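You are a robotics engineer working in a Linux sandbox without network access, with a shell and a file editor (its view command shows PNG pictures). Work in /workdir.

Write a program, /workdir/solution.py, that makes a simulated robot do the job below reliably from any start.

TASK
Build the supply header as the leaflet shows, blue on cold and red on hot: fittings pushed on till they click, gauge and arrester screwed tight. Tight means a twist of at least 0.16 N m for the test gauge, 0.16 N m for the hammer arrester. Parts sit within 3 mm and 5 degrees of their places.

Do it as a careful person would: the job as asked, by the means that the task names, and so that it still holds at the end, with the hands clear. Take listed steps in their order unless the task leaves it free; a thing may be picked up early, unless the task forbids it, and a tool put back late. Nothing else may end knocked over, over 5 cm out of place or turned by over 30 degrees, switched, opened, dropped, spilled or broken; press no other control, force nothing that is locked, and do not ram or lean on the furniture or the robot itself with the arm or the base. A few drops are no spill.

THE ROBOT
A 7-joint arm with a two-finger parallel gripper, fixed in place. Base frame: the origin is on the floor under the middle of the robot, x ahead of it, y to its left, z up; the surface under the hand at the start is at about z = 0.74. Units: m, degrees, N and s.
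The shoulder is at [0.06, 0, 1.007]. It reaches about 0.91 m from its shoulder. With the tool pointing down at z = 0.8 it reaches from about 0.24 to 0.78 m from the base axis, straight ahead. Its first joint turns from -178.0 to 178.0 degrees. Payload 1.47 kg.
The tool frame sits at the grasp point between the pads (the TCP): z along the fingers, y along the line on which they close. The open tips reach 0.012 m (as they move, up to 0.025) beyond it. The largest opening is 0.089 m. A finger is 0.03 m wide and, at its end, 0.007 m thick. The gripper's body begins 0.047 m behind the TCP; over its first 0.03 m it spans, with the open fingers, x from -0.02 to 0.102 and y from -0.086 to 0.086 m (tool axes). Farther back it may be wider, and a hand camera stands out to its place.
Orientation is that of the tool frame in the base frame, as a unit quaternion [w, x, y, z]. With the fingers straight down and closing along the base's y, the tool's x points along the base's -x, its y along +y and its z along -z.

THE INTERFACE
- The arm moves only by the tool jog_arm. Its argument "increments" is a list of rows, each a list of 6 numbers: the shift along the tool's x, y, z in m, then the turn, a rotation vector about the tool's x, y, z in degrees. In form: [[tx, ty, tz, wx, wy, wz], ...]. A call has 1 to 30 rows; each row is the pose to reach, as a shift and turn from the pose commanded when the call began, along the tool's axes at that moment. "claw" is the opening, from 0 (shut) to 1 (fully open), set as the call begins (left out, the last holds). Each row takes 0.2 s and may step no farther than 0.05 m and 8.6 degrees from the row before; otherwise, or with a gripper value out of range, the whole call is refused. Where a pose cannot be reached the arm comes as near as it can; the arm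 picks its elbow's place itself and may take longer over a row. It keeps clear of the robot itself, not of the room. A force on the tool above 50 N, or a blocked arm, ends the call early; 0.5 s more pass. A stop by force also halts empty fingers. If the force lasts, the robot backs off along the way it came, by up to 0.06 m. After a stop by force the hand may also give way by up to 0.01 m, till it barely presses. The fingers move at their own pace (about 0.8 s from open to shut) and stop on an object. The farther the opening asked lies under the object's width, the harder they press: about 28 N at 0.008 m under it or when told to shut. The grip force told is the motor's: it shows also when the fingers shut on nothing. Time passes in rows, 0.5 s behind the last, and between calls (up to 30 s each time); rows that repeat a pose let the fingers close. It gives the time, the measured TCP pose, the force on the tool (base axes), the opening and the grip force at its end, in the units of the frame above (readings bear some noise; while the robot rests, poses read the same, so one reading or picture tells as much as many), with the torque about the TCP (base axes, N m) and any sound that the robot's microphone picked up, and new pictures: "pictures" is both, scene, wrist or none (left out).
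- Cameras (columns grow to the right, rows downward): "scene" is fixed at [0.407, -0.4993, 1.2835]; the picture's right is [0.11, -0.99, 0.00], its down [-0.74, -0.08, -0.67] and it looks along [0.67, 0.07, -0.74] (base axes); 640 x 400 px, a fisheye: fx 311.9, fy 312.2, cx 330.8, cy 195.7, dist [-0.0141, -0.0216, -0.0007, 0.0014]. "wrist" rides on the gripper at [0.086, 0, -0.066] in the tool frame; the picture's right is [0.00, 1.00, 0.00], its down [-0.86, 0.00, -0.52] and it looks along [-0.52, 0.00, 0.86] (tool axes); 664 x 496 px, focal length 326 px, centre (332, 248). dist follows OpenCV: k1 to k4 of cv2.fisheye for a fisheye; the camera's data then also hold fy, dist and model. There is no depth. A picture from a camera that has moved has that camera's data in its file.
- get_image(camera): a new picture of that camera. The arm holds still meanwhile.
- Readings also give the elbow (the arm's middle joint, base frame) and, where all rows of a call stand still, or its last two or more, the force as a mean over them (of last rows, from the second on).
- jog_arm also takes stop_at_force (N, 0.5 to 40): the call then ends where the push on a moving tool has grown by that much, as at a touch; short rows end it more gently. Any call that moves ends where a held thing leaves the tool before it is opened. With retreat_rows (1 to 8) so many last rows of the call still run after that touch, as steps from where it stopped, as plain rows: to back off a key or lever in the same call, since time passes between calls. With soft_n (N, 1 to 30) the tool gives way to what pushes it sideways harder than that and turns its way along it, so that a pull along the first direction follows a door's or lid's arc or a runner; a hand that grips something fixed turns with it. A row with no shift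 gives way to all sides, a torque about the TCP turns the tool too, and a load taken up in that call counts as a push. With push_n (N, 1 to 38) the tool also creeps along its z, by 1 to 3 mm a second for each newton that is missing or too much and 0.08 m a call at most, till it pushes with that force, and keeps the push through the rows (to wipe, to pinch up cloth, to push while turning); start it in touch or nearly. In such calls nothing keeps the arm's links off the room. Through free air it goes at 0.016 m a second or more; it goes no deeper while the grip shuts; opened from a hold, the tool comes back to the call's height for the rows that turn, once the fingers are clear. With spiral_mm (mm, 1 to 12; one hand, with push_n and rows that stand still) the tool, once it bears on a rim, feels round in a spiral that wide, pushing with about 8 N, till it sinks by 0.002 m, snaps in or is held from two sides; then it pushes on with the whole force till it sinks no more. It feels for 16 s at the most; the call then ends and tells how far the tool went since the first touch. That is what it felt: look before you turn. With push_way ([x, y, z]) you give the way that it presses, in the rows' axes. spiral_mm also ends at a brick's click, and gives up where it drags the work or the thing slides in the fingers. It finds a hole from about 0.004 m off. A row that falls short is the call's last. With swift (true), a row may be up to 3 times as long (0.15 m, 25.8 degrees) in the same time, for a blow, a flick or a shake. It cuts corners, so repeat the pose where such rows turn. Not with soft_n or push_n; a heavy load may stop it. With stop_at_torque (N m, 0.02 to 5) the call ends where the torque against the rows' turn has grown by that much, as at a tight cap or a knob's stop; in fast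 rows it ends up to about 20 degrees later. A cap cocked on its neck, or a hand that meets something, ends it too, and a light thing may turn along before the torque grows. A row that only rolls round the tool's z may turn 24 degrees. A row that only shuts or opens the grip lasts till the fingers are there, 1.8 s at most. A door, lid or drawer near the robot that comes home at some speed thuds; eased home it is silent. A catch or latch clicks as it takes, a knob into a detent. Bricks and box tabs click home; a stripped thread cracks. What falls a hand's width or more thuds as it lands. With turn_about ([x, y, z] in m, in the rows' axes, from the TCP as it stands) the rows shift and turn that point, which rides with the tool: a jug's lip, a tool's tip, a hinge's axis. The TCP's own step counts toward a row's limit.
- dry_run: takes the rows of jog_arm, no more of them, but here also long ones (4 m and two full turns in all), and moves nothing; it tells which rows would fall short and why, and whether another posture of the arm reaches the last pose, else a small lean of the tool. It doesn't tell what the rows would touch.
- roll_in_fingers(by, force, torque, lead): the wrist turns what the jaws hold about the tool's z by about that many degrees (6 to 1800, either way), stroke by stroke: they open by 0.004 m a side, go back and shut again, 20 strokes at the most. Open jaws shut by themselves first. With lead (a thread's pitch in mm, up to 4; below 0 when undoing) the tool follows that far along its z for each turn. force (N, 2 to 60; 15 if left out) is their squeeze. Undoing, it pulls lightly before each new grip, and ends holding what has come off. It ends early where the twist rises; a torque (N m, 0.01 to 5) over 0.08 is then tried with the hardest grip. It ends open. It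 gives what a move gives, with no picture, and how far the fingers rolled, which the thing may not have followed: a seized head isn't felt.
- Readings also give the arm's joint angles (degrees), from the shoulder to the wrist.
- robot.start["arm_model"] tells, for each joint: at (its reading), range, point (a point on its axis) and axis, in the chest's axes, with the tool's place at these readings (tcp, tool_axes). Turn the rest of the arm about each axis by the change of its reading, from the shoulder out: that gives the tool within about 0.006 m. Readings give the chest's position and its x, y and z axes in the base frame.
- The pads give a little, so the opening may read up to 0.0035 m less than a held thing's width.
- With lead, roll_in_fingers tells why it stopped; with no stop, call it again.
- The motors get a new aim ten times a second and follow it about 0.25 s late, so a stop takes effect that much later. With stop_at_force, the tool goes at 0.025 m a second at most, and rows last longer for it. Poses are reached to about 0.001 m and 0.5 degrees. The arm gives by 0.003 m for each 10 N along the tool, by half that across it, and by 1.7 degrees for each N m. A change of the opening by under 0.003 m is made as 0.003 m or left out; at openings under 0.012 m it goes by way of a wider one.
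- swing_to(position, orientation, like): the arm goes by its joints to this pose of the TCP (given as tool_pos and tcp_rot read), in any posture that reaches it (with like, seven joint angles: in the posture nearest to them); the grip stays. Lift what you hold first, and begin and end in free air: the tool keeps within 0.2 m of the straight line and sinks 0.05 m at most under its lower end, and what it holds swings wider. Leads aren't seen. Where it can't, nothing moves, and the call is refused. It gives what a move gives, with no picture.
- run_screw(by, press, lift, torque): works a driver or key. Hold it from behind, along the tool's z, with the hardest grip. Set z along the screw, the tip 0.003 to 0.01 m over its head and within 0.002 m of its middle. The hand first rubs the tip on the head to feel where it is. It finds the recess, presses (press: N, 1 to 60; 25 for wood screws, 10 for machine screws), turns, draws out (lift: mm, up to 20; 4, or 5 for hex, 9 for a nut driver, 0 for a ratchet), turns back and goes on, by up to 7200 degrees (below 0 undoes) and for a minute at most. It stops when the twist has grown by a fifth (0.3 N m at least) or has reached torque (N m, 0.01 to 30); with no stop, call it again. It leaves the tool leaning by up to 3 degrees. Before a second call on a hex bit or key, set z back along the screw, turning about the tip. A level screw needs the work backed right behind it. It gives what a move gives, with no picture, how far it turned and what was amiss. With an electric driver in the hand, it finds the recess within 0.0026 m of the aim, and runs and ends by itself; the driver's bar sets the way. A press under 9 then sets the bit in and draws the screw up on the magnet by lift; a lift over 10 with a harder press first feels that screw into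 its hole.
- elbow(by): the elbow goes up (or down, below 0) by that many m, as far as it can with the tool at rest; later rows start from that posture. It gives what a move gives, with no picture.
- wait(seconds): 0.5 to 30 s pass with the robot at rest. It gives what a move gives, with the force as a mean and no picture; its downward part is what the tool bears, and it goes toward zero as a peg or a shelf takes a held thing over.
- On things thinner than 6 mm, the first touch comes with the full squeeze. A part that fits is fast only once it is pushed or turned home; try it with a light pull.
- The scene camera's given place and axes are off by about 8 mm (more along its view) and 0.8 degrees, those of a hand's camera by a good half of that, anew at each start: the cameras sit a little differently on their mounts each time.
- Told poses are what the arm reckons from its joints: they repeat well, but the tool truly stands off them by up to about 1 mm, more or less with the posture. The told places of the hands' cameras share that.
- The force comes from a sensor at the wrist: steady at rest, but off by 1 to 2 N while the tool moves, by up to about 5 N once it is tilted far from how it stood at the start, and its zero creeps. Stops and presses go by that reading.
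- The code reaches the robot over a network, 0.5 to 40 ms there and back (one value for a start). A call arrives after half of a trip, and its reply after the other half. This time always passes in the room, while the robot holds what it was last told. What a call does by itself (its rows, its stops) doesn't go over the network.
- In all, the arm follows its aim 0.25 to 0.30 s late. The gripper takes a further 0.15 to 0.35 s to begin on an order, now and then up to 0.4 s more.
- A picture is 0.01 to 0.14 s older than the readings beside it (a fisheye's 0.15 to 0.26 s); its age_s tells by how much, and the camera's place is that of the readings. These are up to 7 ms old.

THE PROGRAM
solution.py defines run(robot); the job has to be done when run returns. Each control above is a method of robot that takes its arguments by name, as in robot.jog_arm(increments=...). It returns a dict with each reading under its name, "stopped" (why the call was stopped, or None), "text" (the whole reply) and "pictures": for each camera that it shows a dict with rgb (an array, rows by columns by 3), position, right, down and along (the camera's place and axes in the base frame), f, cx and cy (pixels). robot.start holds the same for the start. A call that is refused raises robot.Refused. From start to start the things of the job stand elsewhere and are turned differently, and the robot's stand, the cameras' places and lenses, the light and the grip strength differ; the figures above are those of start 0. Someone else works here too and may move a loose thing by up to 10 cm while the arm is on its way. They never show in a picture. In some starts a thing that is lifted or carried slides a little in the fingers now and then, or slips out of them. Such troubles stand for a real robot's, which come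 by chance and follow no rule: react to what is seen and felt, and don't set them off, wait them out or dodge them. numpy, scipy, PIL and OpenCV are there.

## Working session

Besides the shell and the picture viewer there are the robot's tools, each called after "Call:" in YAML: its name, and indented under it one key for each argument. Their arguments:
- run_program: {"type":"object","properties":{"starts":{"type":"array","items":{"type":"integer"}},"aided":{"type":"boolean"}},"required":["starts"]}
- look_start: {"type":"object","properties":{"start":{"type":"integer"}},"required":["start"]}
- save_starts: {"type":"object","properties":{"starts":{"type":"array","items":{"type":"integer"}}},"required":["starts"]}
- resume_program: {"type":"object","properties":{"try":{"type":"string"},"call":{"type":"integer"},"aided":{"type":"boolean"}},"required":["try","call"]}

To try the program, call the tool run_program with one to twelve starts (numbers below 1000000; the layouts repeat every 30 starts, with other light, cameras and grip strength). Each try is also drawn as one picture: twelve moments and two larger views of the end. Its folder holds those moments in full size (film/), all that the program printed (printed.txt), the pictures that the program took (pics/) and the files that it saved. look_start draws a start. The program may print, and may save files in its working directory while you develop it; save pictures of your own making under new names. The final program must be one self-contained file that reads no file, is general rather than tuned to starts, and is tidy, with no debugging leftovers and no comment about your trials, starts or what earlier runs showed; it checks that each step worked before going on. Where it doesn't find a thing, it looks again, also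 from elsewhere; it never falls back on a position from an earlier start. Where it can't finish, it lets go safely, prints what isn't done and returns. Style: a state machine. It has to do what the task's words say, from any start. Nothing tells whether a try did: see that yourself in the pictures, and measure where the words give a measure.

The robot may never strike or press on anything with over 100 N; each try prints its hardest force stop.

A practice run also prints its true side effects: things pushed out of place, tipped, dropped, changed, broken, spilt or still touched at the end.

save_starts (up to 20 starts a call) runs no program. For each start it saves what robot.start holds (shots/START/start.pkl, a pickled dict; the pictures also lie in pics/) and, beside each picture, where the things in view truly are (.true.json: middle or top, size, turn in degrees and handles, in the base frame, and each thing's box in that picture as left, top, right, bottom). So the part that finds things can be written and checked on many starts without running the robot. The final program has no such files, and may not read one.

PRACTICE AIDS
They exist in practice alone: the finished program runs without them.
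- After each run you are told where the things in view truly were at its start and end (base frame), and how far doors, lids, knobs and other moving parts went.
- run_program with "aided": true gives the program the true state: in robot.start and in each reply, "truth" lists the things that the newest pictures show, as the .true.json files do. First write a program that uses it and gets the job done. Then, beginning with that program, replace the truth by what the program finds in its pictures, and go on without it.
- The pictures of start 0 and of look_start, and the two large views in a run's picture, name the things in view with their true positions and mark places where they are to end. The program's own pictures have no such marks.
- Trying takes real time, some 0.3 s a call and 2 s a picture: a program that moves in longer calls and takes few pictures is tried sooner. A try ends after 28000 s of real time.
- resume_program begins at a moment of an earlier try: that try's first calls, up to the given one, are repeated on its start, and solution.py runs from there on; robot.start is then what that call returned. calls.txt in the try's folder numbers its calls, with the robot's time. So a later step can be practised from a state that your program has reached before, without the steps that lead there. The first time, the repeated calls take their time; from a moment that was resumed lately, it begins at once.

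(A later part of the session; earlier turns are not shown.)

```bash
cd /workdir; cat src/50_kinematics.py src/55_plan.py src/60_arm.py
```

```text
# ---------------------------------------------------------------- the arm's reach and bulk

SHOULDER = np.array([0.06, 0, 1.007])
LINKS = MM * np.array([[0, 0, 0], [0, 0, 293], [52.5, 0, 0], [-77.5, 0, 342.5], [0, 0, 0], [-76, 0, 97], [0, 0, 150]])
LOWEST = np.array([-135, -80, -60, 30, -110, -60, -160])
HIGHEST = np.array([135, 110, 60, 160, 110, 150, 160])
DOWNWARD = turn(X, 180)
HAND = union(box((-22, 22), (-52, 52), (-80, -47), DARK), box((-40, 40), (-56, 56), (-150, -80), DARK),
             box((-66, -40), (-22, 22), (-150, -92), DARK), box((62, 106), (-25, 25), (-100, -47), DARK),
             box((40, 100), (-15, 15), (-160, -100), DARK), rod(-290, -150, 46, DARK))
HAND_POINTS = HAND.skin(0.02)[0]
FINGER_POINTS = MM * np.concatenate([grid((-15, -7.5, 0, 7.5, 15), (0, 7), (0, -8)),
                                     grid((-15, -5, 5, 15), (0, 10), (-16, -26, -36)),
                                     grid((-15, -5, 5, 15), (2, 18), (-44,)),
                                     grid((-16, -5, 5, 16), (16, 28, 41), (-52,)),
                                     grid((-16, 0, 16), (41,), (-64, -76, -90))])


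def finger_points(opening):
    one = FINGER_POINTS + [0, opening / 2, tip_reach(opening)]
    return np.concatenate([one, one * [1, -1, 1]])


def forward(joints):
    """For rows of joint angles in degrees: the tool's poses, and each joint's place and axis."""
    axes, place = np.tile(np.eye(3), (len(joints), 1, 1)), np.tile(SHOULDER, (len(joints), 1))
    places, pivots = [], []
    for i, (link, angle) in enumerate(zip(LINKS, np.radians(joints).T[..., None])):
        a, b, pivot = (2, 0, 1) if i % 2 else (0, 1, 2)
        places.append(place)
        pivots.append(axes[..., pivot].copy())
        axes[..., a], axes[..., b] = (np.cos(angle) * axes[..., a] + np.sin(angle) * axes[..., b],
                                      np.cos(angle) * axes[..., b] - np.sin(angle) * axes[..., a])
        place = place + axes @ link
    tools = shift(place)
    tools[:, :3, :3] = axes * [-1, -1, 1]
    return tools, np.stack(places, 1), np.stack(pivots, 1)


def solve(tools, near=None):
    """Joint angles for these poses, with the elbow up and the forearm little rolled; NaN if there are none."""
    if near is None:
        joints = np.tile([0.0, 25, 0, 90, 0, 55, 0], (len(tools), 1))
        joints[:, 0] = heading(place_of(tools) - 0.2 * tools[:, :3, 2] - SHOULDER)
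        left = np.swapaxes(forward(joints)[0], 1, 2)[:, :3, :3] @ tools[:, :3, :3]
        joints[:, 6] = np.degrees(np.arctan2(left[:, 1, 0] - left[:, 0, 1], left[:, 0, 0] + left[:, 1, 1]))
    else:
        joints = np.tile(near, (len(tools), 1))
    for pull in [1e-3] * 9 + [0] * 6:
        at, places, pivots = forward(joints)
        twist = np.cross(at[:, :3, :3], tools[:, :3, :3], axis=1).sum(2) / 2
        miss = np.c_[place_of(tools) - place_of(at), 0.2 * twist]
        slopes = np.concatenate([np.cross(pivots, place_of(at)[:, None] - places), 0.2 * pivots], 2)
        easing = pull * np.array([0, 0, 1, 0, 0.3, 0, 0])
        step = np.linalg.solve(slopes @ np.swapaxes(slopes, 1, 2) + np.diag(easing + 2e-5),
                               slopes @ miss[..., None] - (easing * np.radians(joints))[..., None])[..., 0]
        joints = joints + np.degrees(step / np.maximum(1, abs(step).max(1, keepdims=True) / 0.4))
        joints[:, 3] = np.maximum(joints[:, 3], LOWEST[3])
    joints[:, 6] = wrapped(joints[:, 6])
    joints[(norm(miss) > 0.5 * MM) | (joints < LOWEST).any(1) | (joints > HIGHEST).any(1)] = np.nan
    return joints


def strain(joints):
    """How awkward a posture is: the arm nearly stretched, or the wrist twisted far."""
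    return (np.maximum(55 - joints[:, 3], 0) / 25 + abs(joints[:, 4]) / 200
            + abs(joints[:, 6]) / 1500 + np.maximum(abs(joints[:, 6]) - 125, 0) / 100)


def arm_gap(solid, joints, limit):
    """The room between the solid and the hand's body, wrist and forearm."""
    tools, places, _ = forward(joints)
    forearm = places[:, 4:5] + np.linspace(0, 1, 7)[:, None] * (places[:, 3:4] - places[:, 4:5])
    return np.minimum(solid.distance(carry(tools, HAND_POINTS), limit).min(1),
                      solid.distance(forearm, limit + 0.06).min(1) - 0.06)


def swept(start, end, shift_step, turn_step):
    """Postures on the straight way through joint space, no farther apart than these steps."""
    tools = forward(np.linspace(start, end, 25))[0]
    shifts = norm(np.diff(place_of(tools), axis=0)).max() * 24
    turns = np.degrees(Rotation.from_matrix((inverse(tools[:-1]) @ tools[1:])[:, :3, :3]).magnitude().max()) * 24
    return np.linspace(start, end, 2 + int(max(shifts / shift_step, turns / turn_step)))


def raised(joints):
    """This posture, and others ever higher over it and nearer to the robot."""
    tool = forward(joints[None])[0][0]
    inward = unit((SHOULDER - place_of(tool)) * [1, 1, 0])
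    lifts = np.array([up * Z + back * up * inward for up in (0.04, 0.08, 0.13, 0.2) for back in (0, 0.7)])
    postures = np.vstack([joints, solve(shift(lifts) @ tool, joints), [joints[0], -10, 0, 105, 0, 80, joints[6]]])
    return postures[np.isfinite(postures[:, 0])]


def route(solid, start, goal, points):
    """Postures from start to goal between which the arm and these points of the tool stay clear of
    the solid, and high enough for a part that has been put in their way; None if there are none."""
    ends = place_of(forward(np.array([start, goal]))[0])

    def gaps(joints):
        placed = carry(forward(joints)[0], points)
        return np.c_[np.minimum(solid.distance(placed).min(1), arm_gap(solid, joints, 0.04)),
                     placed[..., 2].min(1) - TABLE_Z - 0.06]

    def clear(first, second):
        if (first.tobytes(), second.tobytes()) not in checked:
            joints = swept(first, second, 0.015, 7)
            away = norm(place_of(forward(joints)[0])[:, None] - ends)
            needed = (at_ends - 0.25 * abs(at_ends) - MM + 0.25 * away[..., None]).min(1)
            checked[first.tobytes(), second.tobytes()] = (gaps(joints) >= np.minimum(needed, 0.028)).all()
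        return checked[first.tobytes(), second.tobytes()]

    at_ends, checked = gaps(np.array([start, goal])), {}
    ways = [np.array([start, out, back, goal]) for out in raised(start) for back in raised(goal)]
    for way in sorted(ways, key=lambda way: norm(np.diff(way, axis=0)).sum()):
        if clear(way[0], way[1]) and clear(way[2], way[3]) and clear(way[1], way[2]):
            return way
    return None


# ---------------------------------------------------------------- choosing grips

SLACK = 0.012        # how much wider than a part the jaws open to take it or let it go
STAND_OFF = 0.07     # how far back from a grip the hand looks at the part
SPINS = turn(Z, np.arange(0, 360, 15.0))


@dataclass
class Grips:
    """Ways to hold a part: the tool's pose in the part's frame, the width between the pads, and what
    speaks against each. Once rated for a part where it is, also the tool's pose and opening there."""
    pose: np.ndarray
    width: np.ndarray
    cost: np.ndarray
    tool: np.ndarray
    opening: np.ndarray

    def only(self, which):
        return Grips(*(field[which] for field in vars(self).values()))


@cache
def side_grips(kind, tilt_step=15):
    """Grips with the pads on a part's sides, the tool leaning by any angle to its axis."""
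    low, high = kind.span
    side, tilt, across, height = grid((0, 90, 180, 270) if kind.lever else (0,), np.arange(-180, 180, tilt_step),
                                      np.arange(-4, 5) * 0.0025, np.arange(low - 0.006, high + 0.012, 0.005)).T
    lever = kind.lever * (side % 180 > 0)
    width = 2 * kind.radius + lever
    tips = shift(np.c_[lever / 2, 0 * lever, height]) @ turn(Z, side) @ shift(np.outer(across, X))
    tips = tips @ turn(Y, tilt) @ DOWNWARD
    poses = tips @ shift(np.outer(-tip_reach(width), Z))
    heights = np.arange(low, high, MM)
    x, _, z = np.moveaxis(carry(inverse(tips), np.outer(heights, Z)), -1, 0)
    on_pad = (abs(x) < 0.013) & (z < -0.002) & (z > -0.034)
    held = on_pad.sum(1) * MM
    middle, aside = ((on_pad * values).sum(1) * MM / np.maximum(held, MM) for values in (heights, x))
    cost = 0.8 * np.maximum(1 - held / min(high - low, 0.024), 0) + 3 * middle + 40 * abs(aside)
    cost += 20 * (kind.lever - lever) + 8 * abs(middle - kind.length / 2) * abs(np.sin(np.radians(tilt)))
    grips = Grips(poses, width, cost, poses, width + SLACK).only(held > 0.007)
    fits = kind.shape.distance(carry(grips.pose, HAND_POINTS), 0.01).min(1) > 0.008
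    return grips.only(fits & (carry(inverse(grips.pose), kind.skin[0])[..., 2].min(1) > -0.038))


@cache
def end_grips(kind):
    """Grips with the pads on a part's two ends."""
    across, depth = grid((0, -0.004, 0.004, -0.008, 0.008), (0.009, 0.005, 0.001, -0.003)).T
    spins = all_products(turn(Z, np.arange(0, 360, 7.5)), turn(X, [90, -90]))
    poses = shift(0, 0, kind.length / 2) @ all_products(
        spins, shift(np.c_[across, 0 * depth, depth - tip_reach(kind.length)]))
    width, cost = np.full(len(poses), kind.length), np.tile(1 + 30 * abs(across) - 40 * depth, len(spins))
    return Grips(poses, width, cost, poses, width + SLACK).only(width + SLACK < FULL_OPENING)


def lean(tools):
    return angle_between(tools[..., :3, 2], -Z)


def rate_tools(tools, widths, openings, solid):
    """What speaks against having the hand at each of these poses round a part; inf where it can't be."""
    costs, sizes = np.full(len(tools), np.inf), np.broadcast_to(np.c_[widths, openings], (len(tools), 2))
    for width, opening in np.unique(sizes, axis=0):
        points = finger_points(opening) + (tip_reach(width) - tip_reach(opening)) * Z
        some = np.flatnonzero((sizes == (width, opening)).all(1) & (lean(tools) < 62))
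        some = some[carry(tools[some], points)[..., 2].min(1, initial=9) > TABLE_Z + 1.8 * MM]
        fingers_gap = solid.only(solid.colour != GREY).distance(carry(tools[some], points), 0.012).min(1)
        some, fingers_gap = some[fingers_gap > 1.5 * MM], fingers_gap[fingers_gap > 1.5 * MM]
        joints = solve(tools[some])
        some, fingers_gap, joints = (a[np.isfinite(joints[:, 0])] for a in (some, fingers_gap, joints))
        backed, body_gap = solve(tools[some] @ shift(0, 0, -STAND_OFF)), arm_gap(solid, joints, 0.025)
        cost = np.maximum(strain(joints), strain(backed)) + (1 - fingers_gap / 0.012) ** 2 + (1 - body_gap / 0.025) ** 2
        costs[some] = np.where(np.isfinite(cost) & (body_gap > 0.005), cost, np.inf)
    return costs


def placed(grips, part, spins):
    """These grips, spun about the part's axis in each way that leaves the jaws about level."""
    grips = grips.only(np.repeat(np.arange(len(grips.cost)), len(spins)))
    grips.pose = np.tile(spins, (len(grips.cost) // len(spins), 1, 1)) @ grips.pose
    grips.tool = part.pose @ grips.pose
    grips.cost = grips.cost + (lean(grips.tool) / 90) ** 2 + 2 * abs(grips.tool[:, 2, 1])
    return grips.only(abs(grips.tool[:, 2, 1]) < 0.3)


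def square_grips(part, tilt_step=15, most_lean=50):
    spins = SPINS if not part.kind.lever else turn(Z, [0.0, -11, 11] if part.lies else [0.0])
    grips = placed(side_grips(part.kind, tilt_step), part, spins)
    return grips.only(lean(grips.tool) < most_lean)


def rough_grips(part):
    """Grips for fetching a lying part that can't be taken squarely: by its ends, or askew, so that
    the closing jaws turn it on the table."""
    sets = [placed(end_grips(part.kind), part, SPINS[:1])]
    for skew in (0, -15, 15, -30, 30, -42, 42):
        grips = square_grips(part, 7.5, 62)
        pivots = shift(carry(grips.tool, np.array([[0, 0, 0.015]]))[:, 0])
        grips.tool = pivots @ turn(Z, skew) @ inverse(pivots) @ grips.tool
        grips.opening = np.minimum(grips.opening + abs(skew) * 0.0008, FULL_OPENING)
        grips.cost = grips.cost + abs(skew) / 25
        sets.append(grips)
    return Grips(*map(np.concatenate, zip(*(vars(grips).values() for grips in sets))))


def usable(grips, solid, enough=400):
    """The best of these grips for which the hand has room and reach."""
    grips = grips.only(np.argsort(grips.cost))
    extra = np.full(len(grips.cost), np.inf)
    for some in np.array_split(np.arange(len(extra)), 1 + len(extra) // 1000):
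        if np.isfinite(extra).sum() < enough:
            extra[some] = rate_tools(grips.tool[some], grips.width[some], grips.opening[some], solid)
    grips.cost = grips.cost + extra
    return grips.only(np.isfinite(extra))


@dataclass
class Move:
    """To take a part with this grip and bring it to this pose, on its seat or on the table."""
    part: Part
    grip: Grips
    target: np.ndarray
    mounts: bool


def best_move(part, grips, targets, solid, mounts=False):
    tools = (targets[:, None] @ grips.pose).reshape(-1, 4, 4)
    target, grip = grid(range(len(targets)), range(len(grips.cost))).astype(int).T
    costs = grips.cost[grip] + (lean(tools) / (35 if mounts else 70)) ** 2
    order = np.argsort(costs)
    order = order[lean(tools[order]) < 62]
    best, least = None, np.inf
    for some in np.array_split(order[:4000], 1 + len(order[:4000]) // 400):
        if len(some) and costs[some[0]] < least:
            widths = grips.width[grip[some]]
            total = costs[some] + rate_tools(tools[some], widths, widths + SLACK, solid)
            if total.min() < least:
                best, least = some[total.argmin()], total.min()
    return None if best is None else Move(part, grips.only(grip[best]), targets[target[best]], mounts)


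def free_spots(scene, part):
    """Clear places in easy reach for putting a part down, the best first."""
    spots = carry(scene.board, grid(np.arange(-0.28, 0.0, 0.02), np.arange(-0.5, 0.51, 0.02), [0]))
    spots = spots[abs(norm((spots - SHOULDER)[:, :2]) - 0.48) < 0.14]
    solid = scene.solid(part)
    solid = solid.only(place_of(solid.frame)[:, 2] > TABLE_Z)
    room = solid.distance(spots + 0.02 * Z, 0.12)
    merit = room - 0.12 * norm(spots - part.middle) - 0.2 * abs(norm((spots - SHOULDER)[:, :2]) - 0.5)
    merit[room < 0.05] = -np.inf
    for _ in range(4):
        if np.isfinite(merit.max()):
            spot = spots[merit.argmax()]
            merit[norm(spots - spot) < 0.1] = -np.inf
            yield spot * [1, 1, 0]


def tilt_of(grips):
    return angle_between(grips.pose[..., :3, 2], -Z)


def upending(grips):
    """The grips that leave the hand over the table and its camera on top when the part stands."""
    return grips.only((tilt_of(grips) < 62) & ((grips.pose[:, 2, 0] > 0) | (tilt_of(grips) < 32)))


def possible_moves(scene, part, seat):
    """Moves that bring a part nearer to its seat, or None for each that can't be made: to mount it,
    to stand it up in easy reach, to lay it so that it can be stood up, or just to fetch it."""
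    kind, solid, spots = part.kind, scene.solid(part), list(free_spots(scene, part))
    standing, *lying, _ = kind.resting_poses()
    grips = usable(upending(square_grips(part)), solid)
    if seat and part.tilt < 10:
        fit = tilt_of(grips) < (1 if kind.lead else 46 if kind.radius < 0.01 or not is_far(part) else 16)
        fit &= (norm(grips.pose[:, :2, 3]) < 0.1 * MM) | (not kind.lead)
        targets = seat.pose(scene.board) @ (SPINS[:1] if kind.lever else SPINS)
        yield best_move(part, grips.only(fit), targets, solid, True)
    for spot in spots:
        yield best_move(part, grips, shift(spot) @ SPINS @ standing[0], solid)
    grips = usable(square_grips(part), solid)
    for spot in spots if len(grips.cost) else ():
        for away in (0, -30, 30, -60, 60, -90, 90):
            way = shift(spot) @ turn(Z, heading(spot - SHOULDER) + 90 + away)
            targets = way @ np.array([poses[0] for poses in lying])
            move = best_move(part, grips, targets, solid)
            if move and len(usable(upending(square_grips(Part(kind, move.target))), solid, 1).cost):
                yield move
    if part.lies:
        grips = usable(rough_grips(part), solid, 50)
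    for spot in spots:
        yield best_move(part, grips, shift(spot) @ SPINS @ shift(-part.middle * [1, 1, 0]) @ part.pose, solid)


def looking_pose(move, solid):
    """A pose just behind the grip from which the camera looks down on the part steeply, if it can."""
    pads = move.grip.tool @ shift(0, 0, 0.015)
    tools = pads @ turn(Y, [0, 15, 30, 45]) @ shift(0, 0, -0.015 - STAND_OFF)
    slant = angle_between(place_of(tools @ CAMERA) - move.part.middle, Z)
    costs = rate_tools(tools, move.grip.opening, move.grip.opening, solid) + np.maximum(slant - 35, 0) / 10
    return tools[(costs + [0, 0.3, 0.6, 0.9]).argmin()]


def is_far(part):
    return norm((part.middle - SHOULDER)[:2]) > 0.63


def plan_move(scene, part, seat):
    return next(filter(None, possible_moves(scene, part, seat)), None)


def gets_walled_in(scene, part):
    """Whether the header will be in the way of taking this part by the time that it is needed."""
    last = max(i for i, seat in enumerate(SEATS) if seat.kind is part.kind)
    header = [seat.kind.shape.at(seat.pose(scene.board)) for seat in SEATS[:last]]
    now, then = (usable(square_grips(part), union(scene.fixtures(), *more), 50).cost.min(initial=9)
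                 for more in ([], header))
    return then > now + 0.7


def fingertip_pose(top, solid, near):
    """The tool's pose for pressing on a part's top with the shut fingers' tips, or their edge."""
    tilts = np.array([0, 10, -10, 20, -20, 30, -30])
    touches = turn(X, tilts) @ shift(np.c_[0 * tilts, 0.007 * np.sign(tilts), np.full(7, tip_reach(0))]) @ DOWNWARD
    tools = shift(top) @ all_products(SPINS, touches)
    costs = rate_tools(shift(0, 0, 0.015) @ tools, 0, 0, solid) + (lean(tools) / 20) ** 2
    costs += angle_between(tools[:, :3, 0], near[:3, 0]) / 600
    return tools[costs.argmin()] if np.isfinite(costs.min()) else None


# ---------------------------------------------------------------- moving

class Setback(Exception):
    """A step didn't go as planned."""


class Arm:
    """The robot's controls in terms of poses in the base frame."""

    def __init__(self, robot):
        self.robot, self.clicks = robot, 0
        self.note(robot.start)

    def note(self, reply):
        self.opening = reply["opening"]
        self.clicks += "snap" in str(reply.get("heard"))
        self.joints, self.force = np.array(reply["joint angles"]), np.array(reply["wrist_force"])
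        self.tool = shift(reply["tool_pos"])
        self.tool[:3, :3] = Rotation.from_quat(np.roll(reply["tcp_rot"], -1)).as_matrix()
        return reply

    def jog(self, rows, may_stop=False, **options):
        reply = self.note(self.robot.jog_arm(increments=np.asarray(rows, float).tolist(), **options))
        if reply["stopped"] and not may_stop:
            raise Setback(reply["stopped"])
        return reply

    def stay(self, rows=1, **options):
        return self.jog(np.zeros((rows, 6)), **options)

    def set_opening(self, opening):
        self.stay(claw=float(np.clip(opening / FULL_OPENING, 0, 1)))

    def glide(self, tool, pace=0.025, **options):
        """Goes straight to a pose that is near."""
        step = step_of(inverse(self.tool) @ tool)
        count = int(np.clip(np.ceil(max(norm(step[:3]) / pace, norm(step[3:]) / 6)), 1, 30))
        return self.jog(np.linspace(np.zeros(6), step, count + 1)[1:], **options)

    def settle(self, tool):
        """Goes straight to a pose and takes up what is left of the way."""
        for _ in range(3):
            left = step_of(inverse(self.tool) @ tool)
            if norm(left[:3]) < 0.3 * MM and norm(left[3:]) < 0.3:
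                break
            self.glide(tool)

    def lower(self, depth, pace, force=3):
        """Goes straight down by this much at the most. Tells whether it met something."""
        return bool(self.glide(shift(0, 0, -depth) @ self.tool, pace, stop_at_force=force, may_stop=True)["stopped"])

    def push_down(self, force, rows=6, **options):
        return self.stay(rows, push_n=force, push_way=(-self.tool[2, :3]).tolist(), may_stop=True, **options)

    def follow(self, tools):
        while len(tools):
            rows = np.array([step_of(step) for step in inverse(self.tool) @ tools[:30]])
            count = np.argmax(np.r_[norm(rows[:, 3:]), 180] > 140)
            self.jog(rows[:count])
            tools = tools[count:]

    def swing(self, tool):
        """Goes by the joints to a pose high over the table, in the posture that the plans assume."""
        quaternion = np.roll(Rotation.from_matrix(tool[:3, :3]).as_quat(), 1)
        self.note(self.robot.swing_to(position=place_of(tool).tolist(), orientation=quaternion.tolist(),
                                      like=solve(tool[None])[0].tolist()))

    def snapshot(self):
        return self.robot.get_image(camera="wrist")["pictures"]["wrist"], self.tool, self.opening

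    def travel(self, tool, solid, load=np.zeros((0, 3))):
        """Goes to a pose by a way that keeps the arm and the points of its load clear of the solid."""
        start, goal = solve(np.array([self.tool, tool]))
        if not abs(start[6] - self.joints[6]) < 120:
            start = self.joints
        points = np.concatenate([finger_points(self.opening), load])
        way = route(solid, start, goal, points) if np.isfinite(goal[0]) else None
        if way is None:
            raise Setback("there is no free way")
        for start, end in zip(way, way[1:]):
            if (start != end).any():
                self.follow(forward(swept(start, end, 0.035, 6)[1:])[0])
        self.settle(tool)
```

```bash
cd /workdir; cat src/70_job.py dev/hook.py dev/common.py dev/t7.py dev/t4.py
```

```text
# ---------------------------------------------------------------- the job

TWIST = 0.22         # N m, a safe step over the 0.16 that count as tight
HOVER = 0.012        # how high a part waits over the rim or table that it is to meet
MOST_SETBACKS = 2    # for any one seat


def outward_view(azimuth, out=0.56, height=1.08, tilt=31):
    return shift(SHOULDER * [1, 1, 0]) @ turn(Z, azimuth) @ shift(out, 0, height) @ turn(Y, -tilt) @ DOWNWARD


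def view_of(place, spin=0, distance=0.255, tilt=12):
    """A pose of the tool from which the camera looks down on a place."""
    return (shift(place) @ turn(Z, heading(place - SHOULDER)) @ turn(Y, -tilt) @ turn(Z, spin) @ DOWNWARD
            @ shift(0.06, 0, -distance))


class Job:
    """The states of the work. Each state is a method that gives the next one."""

    def __init__(self, robot):
        self.robot, self.arm, self.scene = robot, Arm(robot), Scene()
        self.move = None             # the move under way
        self.grip = None             # the tool's pose in the frame of the part that it holds
        self.favourite = None        # the part to go on with
        self.to_park = []
        self.setbacks = 0

    @property
    def seat(self):
        return SEATS[len(self.scene.mounted)]

    @property
    def held(self):
        return Part(self.move.part.kind, self.arm.tool @ inverse(self.grip))

    def picture(self, snapshot=None):
        return Picture(*(snapshot or self.arm.snapshot()), self.scene.mount, self.scene.solid())

    def go(self, tool):
        load = np.zeros((0, 3)) if self.grip is None else carry(inverse(self.grip), self.held.kind.skin[0])
        self.arm.travel(tool, self.scene.solid(), load)

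    def snapshots(self, tools):
        taken = []
        for tool in tools:
            if np.isfinite(solve(tool[None])[0, 0]):
                self.go(tool)
                taken.append(self.arm.snapshot())
        return taken

    def let_go(self):
        self.arm.set_opening(self.move.grip.width + SLACK)
        self.grip = None
        self.arm.glide(self.arm.tool @ shift(0, 0, -STAND_OFF))

    # -- getting to know the table

    def find_board(self):
        self.arm.swing(outward_view(0))
        for azimuth in (0, 30, -30, 60, -60):
            self.go(outward_view(azimuth))
            if self.scene.find_board(self.picture()):
                return self.survey
        raise Setback("the header's board is not in sight")

    def survey(self):
        scene, middle = self.scene, place_of(self.scene.board)
        azimuths = heading(middle - SHOULDER) + np.array([-54, -27, 0, 27, 54])
        ring = self.snapshots(map(outward_view, azimuths))
        close = self.snapshots(view_of(middle, spin) for spin in (125, 45, -45, -125))
        if not scene.calibrate([self.picture(taken) for taken in ring[1:-1] + close]):
            raise Setback("the board doesn't show clearly")
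        pictures = [self.picture(taken) for taken in ring + close]
        if not scene.find_props(pictures):
            raise Setback("the leaflet or a rack doesn't show clearly")
        scene.update(pictures)
        self.to_park = [part.middle for part in scene.loose if gets_walled_in(scene, part)]
        print(f"found {len(scene.loose)} parts")
        return self.choose

    def look_around(self):
        azimuth = heading(place_of(self.scene.board) - SHOULDER)
        self.arm.set_opening(FULL_OPENING)
        views = [outward_view(azimuth + side) for side in (-54, -27, 0, 27, 54)]
        self.scene.update([self.picture(taken) for taken in self.snapshots(views)])
        return self.choose

    # -- taking a part

    def choose(self):
        scene = self.scene
        while self.to_park:
            part = scene.nearest(self.to_park.pop())
            self.move = part and plan_move(scene, part, None)
            if self.move:
                return self.approach
        if len(scene.mounted) == len(SEATS):
            return self.finish
        place = place_of(self.seat.pose(scene.board))
        parts = [part for part in scene.loose if part.kind is self.seat.kind]
        for part in sorted(parts, key=lambda part: (part is not self.favourite, part.lies, norm(part.middle - place))):
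            self.move = plan_move(scene, part, self.seat)
            if self.move:
                return self.approach
        self.count_setback(f"no {self.seat.kind.name} is in reach")
        return self.look_around

    def approach(self):
        """Looks at the part from just behind the grip, and goes on only if it is still as planned."""
        scene, move = self.scene, self.move
        self.arm.set_opening(move.grip.opening)
        self.go(looking_pose(move, scene.solid()))
        picture, part = self.picture(), move.part
        planned = Part(part.kind, part.pose)
        match = scene.refine(picture, part)
        scene.update([picture], anew=part if match < 0.35 else None)
        if part not in scene.loose:
            part = scene.nearest(planned.middle, planned.kind)
            if part is None:
                self.count_setback(f"the {planned.kind.name} has gone")
                return self.look_around
            match = scene.refine(picture, part)
        self.favourite = part
        change = part.change_from(planned)
        tool = change @ move.grip.tool
        trace("see", planned.kind.name, match, step_of(inverse(move.grip.tool) @ tool))
        if norm(part.middle - planned.middle) > 0.02 or angle_between(part.pose[:3, 2], (change @ planned.pose)[:3, 2]) > 20 \
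                or not np.isfinite(rate_tools(tool[None], move.grip.width, move.grip.opening, scene.solid(part))[0]):
            self.count_setback(f"the {part.kind.name} is not as it was")
            return self.choose
        move.part, move.grip.tool = part, tool
        return self.pick

    def pick(self):
        arm, move = self.arm, self.move
        arm.glide(move.grip.tool @ shift(0, 0, -STAND_OFF))
        arm.glide(move.grip.tool, 0.004, stop_at_force=7)
        arm.settle(move.grip.tool)
        arm.set_opening(0)
        trace("grip", arm.opening, move.grip.width, lean(arm.tool), arm.force)
        if not -0.0055 < arm.opening - move.grip.width < 0.003:
            arm.set_opening(move.grip.opening)
            raise Setback(f"the jaws didn't close on the {move.part.kind.name}")
        self.scene.loose.remove(move.part)
        self.grip = move.grip.pose
        arm.glide(shift(0, 0, 0.025) @ arm.tool, 0.008)
        return self.carry

    def carry(self):
        """Brings the part over its target, sees how it sits in the fingers, and lines it up."""
        scene, move, kind = self.scene, self.move, self.move.part.kind
        over = shift(0, 0, HOVER + (self.seat.depth if move.mounts else 0)) @ move.target
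        self.go(over @ self.grip)
        picture = self.picture()
        grip, match = fit_in_hand(picture, kind, self.grip, scene.solid(), 1.5, (8, 4, 2))
        if match < 0.7:
            grip, match = fit_in_hand(picture, kind, self.grip, scene.solid(), 6, (30, 15, 8, 4, 2))
        trace("hand", match, step_of(inverse(grip) @ self.grip))
        if move.mounts:
            off = sight_seat(picture, place_of(move.target), scene.fixtures(), self.held.solid)
            trace("seat", off)
        self.arm.settle(over @ self.grip)
        return self.insert if move.mounts else self.set_down

    def set_down(self):
        touched = self.arm.lower(HOVER + 0.006, 0.0012)
        part = self.held
        trace("down", touched, (part.middle - Part(part.kind, self.move.target).middle), self.arm.force)
        part.pose = shift((part.middle - Part(part.kind, self.move.target).middle) * [1, 1, 0]) @ self.move.target
        self.scene.loose.append(part)
        self.favourite = part
        self.let_go()
        return self.choose

    # -- mounting it

    def gap(self):
        """How far the held part still is over its seated height."""
        return self.held.pose[2, 3] - self.move.target[2, 3]

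    def insert(self):
        arm, kind, seat = self.arm, self.move.part.kind, self.seat
        arm.clicks = 0
        arm.glide(shift(0, 0, 0.004 - HOVER) @ arm.tool)
        arm.lower(seat.depth + 0.008, 0.001)
        trace("touch", self.gap(), arm.force)
        if self.gap() > seat.depth - (0.002 if kind.lead else 0.012):
            reply = arm.push_down(10, 3, spiral_mm=4)
            trace("spiral", self.gap(), reply["stopped"], reply.get("the tool went since the first touch"), arm.force)
        if kind.lead:
            return self.screw
        if self.gap() > 0.006:
            arm.glide(shift(0, 0, HOVER) @ arm.tool)
            self.count_setback(f"the {kind.name} didn't go on")
            return self.carry
        self.let_go()
        return self.press

    def screw(self):
        arm, kind = self.arm, self.move.part.kind
        for _ in range(3):
            reply = arm.note(self.robot.roll_in_fingers(by=1800, torque=TWIST, lead=kind.lead))
            trace("roll", self.gap(), reply["fingers rolled"], reply["stopped"])
            if reply["stopped"]:
                break
        self.let_go()
        return self.check

    def press(self):
        arm, kind = self.arm, self.move.part.kind
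        if arm.clicks:
            return self.check
        solid = self.scene.solid() + kind.shape.at(self.move.target)
        tool = fingertip_pose(place_of(self.move.target) + kind.length * Z, solid, arm.tool)
        if tool is None:
            raise Setback(f"there is no room to press the {kind.name}")
        arm.set_opening(0)
        arm.travel(shift(0, 0, 0.008) @ tool, solid)
        arm.lower(0.014, 0.001)
        trace("top", arm.tool[2, 3] - tool[2, 3], lean(tool), arm.force)
        for force in (18, 28, 38):
            if not arm.clicks:
                arm.push_down(force, soft_n=2)
                trace("push", arm.tool[2, 3] - tool[2, 3], arm.force, arm.clicks)
        if not arm.clicks:
            arm.lower(0.003, 0.0003, 9)
        arm.glide(shift(0, 0, 0.02) @ arm.tool, 0.005)
        if not arm.clicks:
            trace("NO CLICK")
        return self.check

    def check(self):
        part = Part(self.move.part.kind, self.move.target)
        picture = self.picture()
        pose, match = fit_on_table([picture], part.kind.shape, part.pose, self.scene.solid(), (8, 4, 2))
        trace("check", match, step_of(inverse(part.pose) @ pose))
        self.scene.mounted.append(part)
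        self.setbacks = 0
        print(f"{len(self.scene.mounted)}: {part.kind.name} is on")
        return self.choose

    # -- ending, and what goes wrong

    def finish(self):
        self.go(outward_view(heading(place_of(self.scene.board) - SHOULDER), 0.4))
        self.arm.snapshot()
        print("the header is built")

    def count_setback(self, reason):
        print(reason)
        self.setbacks += 1
        if self.setbacks > MOST_SETBACKS:
            raise RuntimeError("too many")

    def recover(self):
        raise RuntimeError("recover")


def run(robot):
    job = Job(robot)
    state = job.find_board
    while state:
        try:
            state = state()
        except (Setback, robot.Refused) as setback:
            job.count_setback(setback)
            state = job.recover


# ---- dev hook (not in the final program)
import pickle as _pickle, time as _time


class _Logged:
    def __init__(self, robot):
        self._robot, self._file, self.Refused, self.start = robot, open("log.pkl", "wb"), robot.Refused, robot.start
        self.count = 0
        self._save("start", {}, robot.start)

    def _save(self, name, args, reply):
        if isinstance(reply, dict):
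            reply = dict(reply)
            reply["pictures"] = {k: {**v, "rgb": cv2.imencode(".png", np.asarray(v["rgb"]), [cv2.IMWRITE_PNG_COMPRESSION, 1])[1]}
                                 for k, v in (reply.get("pictures") or {}).items()}
        _pickle.dump((name, args, reply), self._file)
        self._file.flush()

    def __getattr__(self, name):
        def call(**args):
            self.count += 1
            if name == "get_image" and _jobs:
                _Pickler(_states).dump((self.count, {k: v for k, v in vars(_jobs[0]).items() if k not in ("robot", "arm")}))
                _states.flush()
            try:
                reply = getattr(self._robot, name)(**args)
            except self.Refused as error:
                self._save(name, args, str(error))
                raise
            self._save(name, args, reply)
            return reply
        return call


class _Pickler(_pickle.Pickler):
    def persistent_id(self, thing):
        return thing.name if isinstance(thing, Kind) else None


import sys as _sys, types as _types
_module = _sys.modules["S"] = _types.ModuleType("S")
for _class in (Scene, Solid, Part, Move, Grips, Seat):
    _class.__module__ = "S"
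    setattr(_module, _class.__name__, _class)
_jobs, _states, _init = [], open("states.pkl", "wb"), Job.__init__
Job.__init__ = lambda self, robot: (_jobs.append(self), _init(self, robot))[1]
_run = run
_robot = None
_trace = open("trace.txt", "w")


def trace(*items):
    def show(v):
        if isinstance(v, np.ndarray) and v.shape == (6,):
            return str((v * [1000, 1000, 1000, 1, 1, 1]).round(1).tolist())
        if isinstance(v, np.ndarray):
            return str((v * (1000 if abs(v).max() < 0.05 else 1)).round(1).tolist())
        if isinstance(v, float):
            return f"{v * 1000:.1f}mm" if abs(v) < 0.1 else f"{v:.2f}"
        return str(v)
    _trace.write(f"[{_robot.count}] " + " ".join(map(show, items)) + "\n")
    _trace.flush()


_print = print


def print(*items):
    trace("##", *items)
    if not str(items[0])[0].isdigit():
        _print(*items)


def run(robot):
    global _robot
    _robot = _Logged(robot)
    _run(_robot)
import sys,glob,pickle,json,time,types
import numpy as np, cv2
np.set_printoptions(precision=4,suppress=True,linewidth=170)
sys.path.insert(0,'/workdir')
src=''.join(open(f).read() for f in sorted(glob.glob('/workdir/src/*.py')))
S=types.ModuleType('S'); sys.modules['S']=S; exec(compile(src,'solution.py','exec'),S.__dict__)
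globals().update({k:v for k,v in S.__dict__.items() if not k.startswith('__')})
PAL=np.array([(110,110,110),(0,0,0),(255,255,255),(0,220,255),(40,120,255),(0,0,220),(255,60,0),(120,160,190),(255,0,255)],'u1')
def loadp(f): return pickle.load(open(f,'rb'))['pictures']['wrist']
def tiles(ims,cols,out,scale=1):
    ims=[cv2.resize(i,None,fx=scale,fy=scale,interpolation=cv2.INTER_AREA if scale<1 else cv2.INTER_CUBIC) for i in ims]
    h=max(i.shape[0] for i in ims); w=max(i.shape[1] for i in ims)
    ims=[cv2.copyMakeBorder(i,0,h-i.shape[0],0,w-i.shape[1],0) for i in ims]
    while len(ims)%cols: ims.append(ims[0]*0)
    cv2.imwrite(out,np.vstack([np.hstack(ims[i:i+cols]) for i in range(0,len(ims),cols)]))
def lying(c,yaw,L,r,lever=0):
    P=shift(c[0],c[1],TABLE_Z+r)@turn(Z,yaw)@turn(X,90)@shift(0,0,-L/2)
    return P@turn(Z,-11)@shift(-lever,0,0)@shift(0,0,0) if not lever else shift(-lever*np.cos(np.radians(yaw)),-lever*np.sin(np.radians(yaw)),0)@P@turn(Z,-11)
def pic(p,mount=np.eye(4),around=None,opening=0.0887):
    cam=np.eye(4); cam[:3]=np.array([p['right'],p['down'],p['along'],p['position']]).T
    return Picture(p,cam@inverse(CAMERA),opening,mount,TABLE if around is None else around)
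def overlay(P,solid,camera=None):
    im=np.ascontiguousarray(P.rgb[...,::-1].astype('u1')); old=P.camera
    if camera is not None: P.camera=camera
    P.fans={}; lab=P.render(solid,1)[0]; P.camera=old; P.fans={}
    im[cv2.morphologyEx((lab+1).astype('u1'),cv2.MORPH_GRADIENT,np.ones((2,2)))>0]=(0,255,0); return im
def classes(P): return PAL[P.chances.argmax(0)]
def readlog(d):
    out=[]; f=open(d+'/log.pkl','rb')
    while True:
        try: out.append(pickle.load(f))
        except EOFError: return out
def decode(reply):
    r=dict(reply); r['pictures']={k:{**v,'rgb':cv2.imdecode(v['rgb'],1)} for k,v in reply['pictures'].items()}; return r
def shots_of(d):
    L=readlog(d); out=[]; last=L[0][2]
    for name,args,r in L[1:]:
        if isinstance(r,dict):
            if 'tool_pos' in r: last=r
            if 'wrist' in r['pictures']:
                T=shift(last['tool_pos']); T[:3,:3]=Rotation.from_quat(np.roll(last['tcp_rot'],-1)).as_matrix()
                out.append((decode(r)['pictures']['wrist'],T,last['opening'],r.get('truth')))
    return out
def survey_dir(n): return f'/workdir/runs/{12+n//10:03d}_start{n}'
NAMES={'brass end cap':END_CAP,'test gauge':TEST_GAUGE,'hammer arrester':HAMMER_ARRESTER,'blue shut-off valve':BLUE_VALVE,'red shut-off valve':RED_VALVE,'blue pipe tail':BLUE_TAIL,'red pipe tail':RED_TAIL}
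def true_part(t):
    k=NAMES[t['name']]; c=t['centre']
    if t['tilt']>60: return Part(k,lying(c,t['yaw'],k.length,k.radius,k.lever/2))
    return Part(k,shift(c)@turn(Z,t['yaw']-90)@shift(-k.lever/2,0,-k.length/2))
def true_layout(n):
    things={}
    for name,args,r in readlog(survey_dir(n)):
        for t in r.get('truth') or []: things[(t['name'],tuple(t['centre']))]=t
    parts=[true_part(t) for t in things.values() if t['name'] in NAMES]
    tails=[np.mean([p.middle for p in parts if p.kind is k],0) for k in (BLUE_TAIL,RED_TAIL)]
    board=shift(np.mean(tails,0)*[1,1,0]+[0,0,TABLE_Z])@turn(Z,round(heading(tails[0]-tails[1]))-90)@shift(-0.09,0,0)
    return board,parts,[t for t in things.values() if t['name'] not in NAMES]
def load_scene(n):
    sc=Scene(); sc.mount,sc.board,pr=pickle.load(open(f'/workdir/tmp/scene{n}.pkl','rb')); sc.props=[Solid(**p) for p in pr]; sc.table=WORKTOP.at(sc.board); return sc
def topview(solid,centre,size=0.3,px=300,label=''):
    """view from above, robot at the bottom"""
    t=np.linspace(size/2,-size/2,px); g=grid(t,t); eye=np.r_[centre[:2],30.]
    rays=unit(np.c_[g+centre[:2],np.full(len(g),TABLE_Z)]-eye); d,piece=solid.cast(eye,rays)
    im=np.ascontiguousarray(PAL[np.where(piece<0,0,solid.colour[piece])].reshape(px,px,3))
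    r=unit((SHOULDER-centre)[:2]); cv2.arrowedLine(im,(px//2,px//2),(int(px/2-r[1]*px*0.3),int(px/2-r[0]*px*0.3)),(0,255,0),1)
    cv2.putText(im,label,(3,14),0,0.5,(0,255,0),1); return im
def tool_of(r):
    T=shift(r['tool_pos']); T[:3,:3]=Rotation.from_quat(np.roll(r['tcp_rot'],-1)).as_matrix(); return T
def pics_of(d):
    """call number -> (shot, tool, opening, truth)"""
    L=readlog(d); out={}; last=L[0][2]
    for i,(name,args,r) in enumerate(L):
        if isinstance(r,dict):
            if 'tool_pos' in r: last=r
            if 'wrist' in r['pictures'] and i: out[i]=(decode(r)['pictures']['wrist'],tool_of(last),last['opening'],r.get('truth'))
    return out
def state_at(d,call):
    """scene etc. as saved by the hook just before that call"""
    class U(pickle.Unpickler):
        def persistent_load(self,name): return [k for k in KINDS if k.name==name][0]
        def find_class(self,mod,name): return getattr(S,name) if hasattr(S,name) and not mod.startswith('numpy') else super().find_class(mod,name)
    f=open(d+'/states.pkl','rb'); best=None
    while True:
        try: c,st=U(f).load()
        except EOFError: return best
        if c>call: return best
        best=types.SimpleNamespace(**st)
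def bgr(shot): return np.ascontiguousarray(np.asarray(shot['rgb'])[...,::-1].astype('u1'))
def edgeview(p,solid,others,reach=3,zoom=3,pad=12,size=None):
    """crop round a solid: model outline points green, found edge points red (miss>1.2) or yellow"""
    eye=place_of(p.camera); px=p.project(solid.skin(0.004)[0]); lo=np.maximum(px.min(0)-pad,0).astype(int); hi=np.minimum(px.max(0)+pad,p.size).astype(int)
    if size: zoom=size/(hi-lo).max()
    im=cv2.resize(np.ascontiguousarray(p.rgb[lo[1]:hi[1],lo[0]:hi[0],::-1].astype('u1')),None,fx=zoom,fy=zoom,interpolation=cv2.INTER_CUBIC)
    pts,nor,pix,n=p.edges(p.camera,solid,others,reach); m=p.project(pts); miss=((m-pix)*nor).sum(1)
    f=lambda q:tuple(((q-lo+0.5)*zoom).astype(int).tolist())
    for a,b,e in zip(m,pix,miss): cv2.circle(im,f(a),1,(0,255,0),-1); cv2.circle(im,f(b),1,(0,0,255) if abs(e)>1.2 else (0,255,255),-1)
    cv2.putText(im,f'{(abs(miss)<1.2).sum()}/{len(pts)}/{n}',(2,12),0,0.45,(255,255,255),1)
    return im
from common import *
N=[int(a) for a in sys.argv[1:]] or range(30)
AB={END_CAP:'c',TEST_GAUGE:'G',HAMMER_ARRESTER:'A',BLUE_VALVE:'v',RED_VALVE:'v',BLUE_TAIL:'t',RED_TAIL:'t'}
def go(q,tool,solid,pts):
    g=solve(tool[None])[0]; w=route(solid,q,g,pts) if np.isfinite(g[0]) else None
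    if w is None: out.append('NOROUTE')
    return g if np.isfinite(g[0]) else q
def do(m):
    global q
    T=m.grip.tool; T2=m.target@m.grip.pose
    go(q,T@shift(0,0,-STAND_OFF),sc.solid(),finger_points(m.grip.opening)); sc.loose.remove(m.part)
    q=solve((shift(0,0,0.04)@T)[None])[0]
    if not np.isfinite(q[0]): out.append('NOLIFT'); q=solve(T[None])[0]
    go(q,shift(0,0,0.035)@T2,sc.solid(),np.r_[finger_points(m.grip.width),carry(inverse(m.grip.pose),m.part.kind.skin[0])])
    q=solve((T2@shift(0,0,-STAND_OFF))[None])[0]
    new=Part(m.part.kind,m.target); (sc.mounted if m.mounts else sc.loose).append(new)
    out.append(f"{AB[new.kind]}{lean(T):.0f}{'e' if abs(m.grip.pose[2,1])>0.9 else ''}{'s%d'%round((m.grip.opening-m.grip.width-SLACK)/0.0008) if m.grip.opening-m.grip.width>SLACK+1e-4 else ''}{'>' if m.mounts else '^' if new.tilt<10 else '_'}{lean(T2):.0f}")
    if m.mounts and not new.kind.lead:
        P=fingertip_pose(new.middle+new.kind.length/2*Z,sc.solid(),T2)
        if P is None: out.append('NOPRESS')
        else:
            q=go(q,shift(0,0,0.015)@P,sc.solid(),finger_points(0))
            if lean(P)>1: out[-1]+=f'p{lean(P):.0f}'
    return new
for n in N:
    sc=load_scene(n); sc.loose=true_layout(n)[1]; out=[]; t0=time.time(); q=np.array([0,-10,0,105,0,80,0.])
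    for p in list(sc.loose):
        if gets_walled_in(sc,p):
            out.append('PARK'); m=plan_move(sc,p,None)
            if m: do(m)
            else: out.append('FAIL '+p.kind.name+str(p.middle.round(3)))
    for seat in SEATS:
        for k in range(4):
            m=None
            for p in sorted([p for p in sc.loose if p.kind is seat.kind],key=lambda p:(p.tilt>10,norm(p.middle-place_of(seat.pose(sc.board))))):
                m=plan_move(sc,p,seat)
                if m: break
            if not m: out.append('FAIL '+p.kind.name+str(p.middle.round(3))); sc.mounted.append(Part(seat.kind,seat.pose(sc.board))); break
            do(m)
            if m.mounts: break
        else: out.append('LOOP')
    print(n,round(time.time()-t0),*out,flush=True)
from common import *
N=[int(a) for a in sys.argv[1:]] or range(30)
def cmp(parts,found):
    out=[]; used=set(); worst=[0,0]
    for p in parts:
        f=min(found,key=lambda f:norm(f.middle-p.middle)) if found else None
        d=norm(f.middle-p.middle) if f else 9
        if d>0.02: out.append(f'MISS {p.kind.name} {p.middle.round(2)}'); continue
        used.add(f); a=angle_between(f.pose[:3,2],p.pose[:3,2]); l=angle_between(f.pose[:3,0],p.pose[:3,0]) if p.kind.lever else 0
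        if f.kind is not p.kind or a>12 or l>15 or d>0.007: out.append(f'BAD {p.kind.name} {p.middle.round(2)} as {f.kind.name} d{d*1000:.0f} a{a:.0f} l{l:.0f}')
        else: worst=np.maximum(worst,[d*1000,max(a,l)])
    out+=[f'EXTRA {f.kind.name} {f.middle.round(2)} t{f.tilt:.0f} {np.round(f.score,2)}' for f in found if f not in used]
    return np.round(worst,1),np.round(np.min([f.score for f in used],0),2),out
if __name__=='__main__':
  for n in N:
    board,parts,oth=true_layout(n); sh=shots_of(survey_dir(n)); sc=Scene(); T=[time.time()]
    mk=lambda i:Picture(*sh[i][:3],sc.mount,sc.fixtures())
    for i in (2,3,1,4,0,5):
        if sc.find_board(mk(i)): break
    e0=step_of(inverse(board)@sc.board); T.append(time.time())
    az=heading(place_of(board)-SHOULDER); ok=sc.calibrate([mk(i) for i in range(10) if i>5 or abs(-75+30*i-az)<50]); e=step_of(inverse(board)@sc.board); T.append(time.time())
    az=heading(place_of(board)-SHOULDER); Ps=[mk(i) for i in range(10) if i>5 or abs(-75+30*i-az)<62]
    ok2=sc.find_props(Ps); T.append(time.time())
    racks=[(step_of(inverse(board)@r.frame[0])[[0,1,5]]*[1000,1000,1]).round() for r in sc.props[1:]]
    lf=[t for t in oth if t['name']=='leaflet']
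    L=sc.props[0].frame[0] if sc.props else np.eye(4); le=(np.round((place_of(L)-lf[0]['centre'])[:2]*1000),round(wrapped(heading(L[:3,1])-180-lf[0]['yaw']))) if lf else ''
    found=sc.update(Ps); T.append(time.time())
    print(n,ok,ok2,(e[[0,1,5]]*[1000,1000,1]).round(1),*racks,*le,np.diff(T).round(1),*cmp(parts,found),flush=True)
    pickle.dump((sc.mount,sc.board,[vars(p) for p in sc.props]),open(f'/workdir/tmp/scene{n}.pkl','wb'))
```

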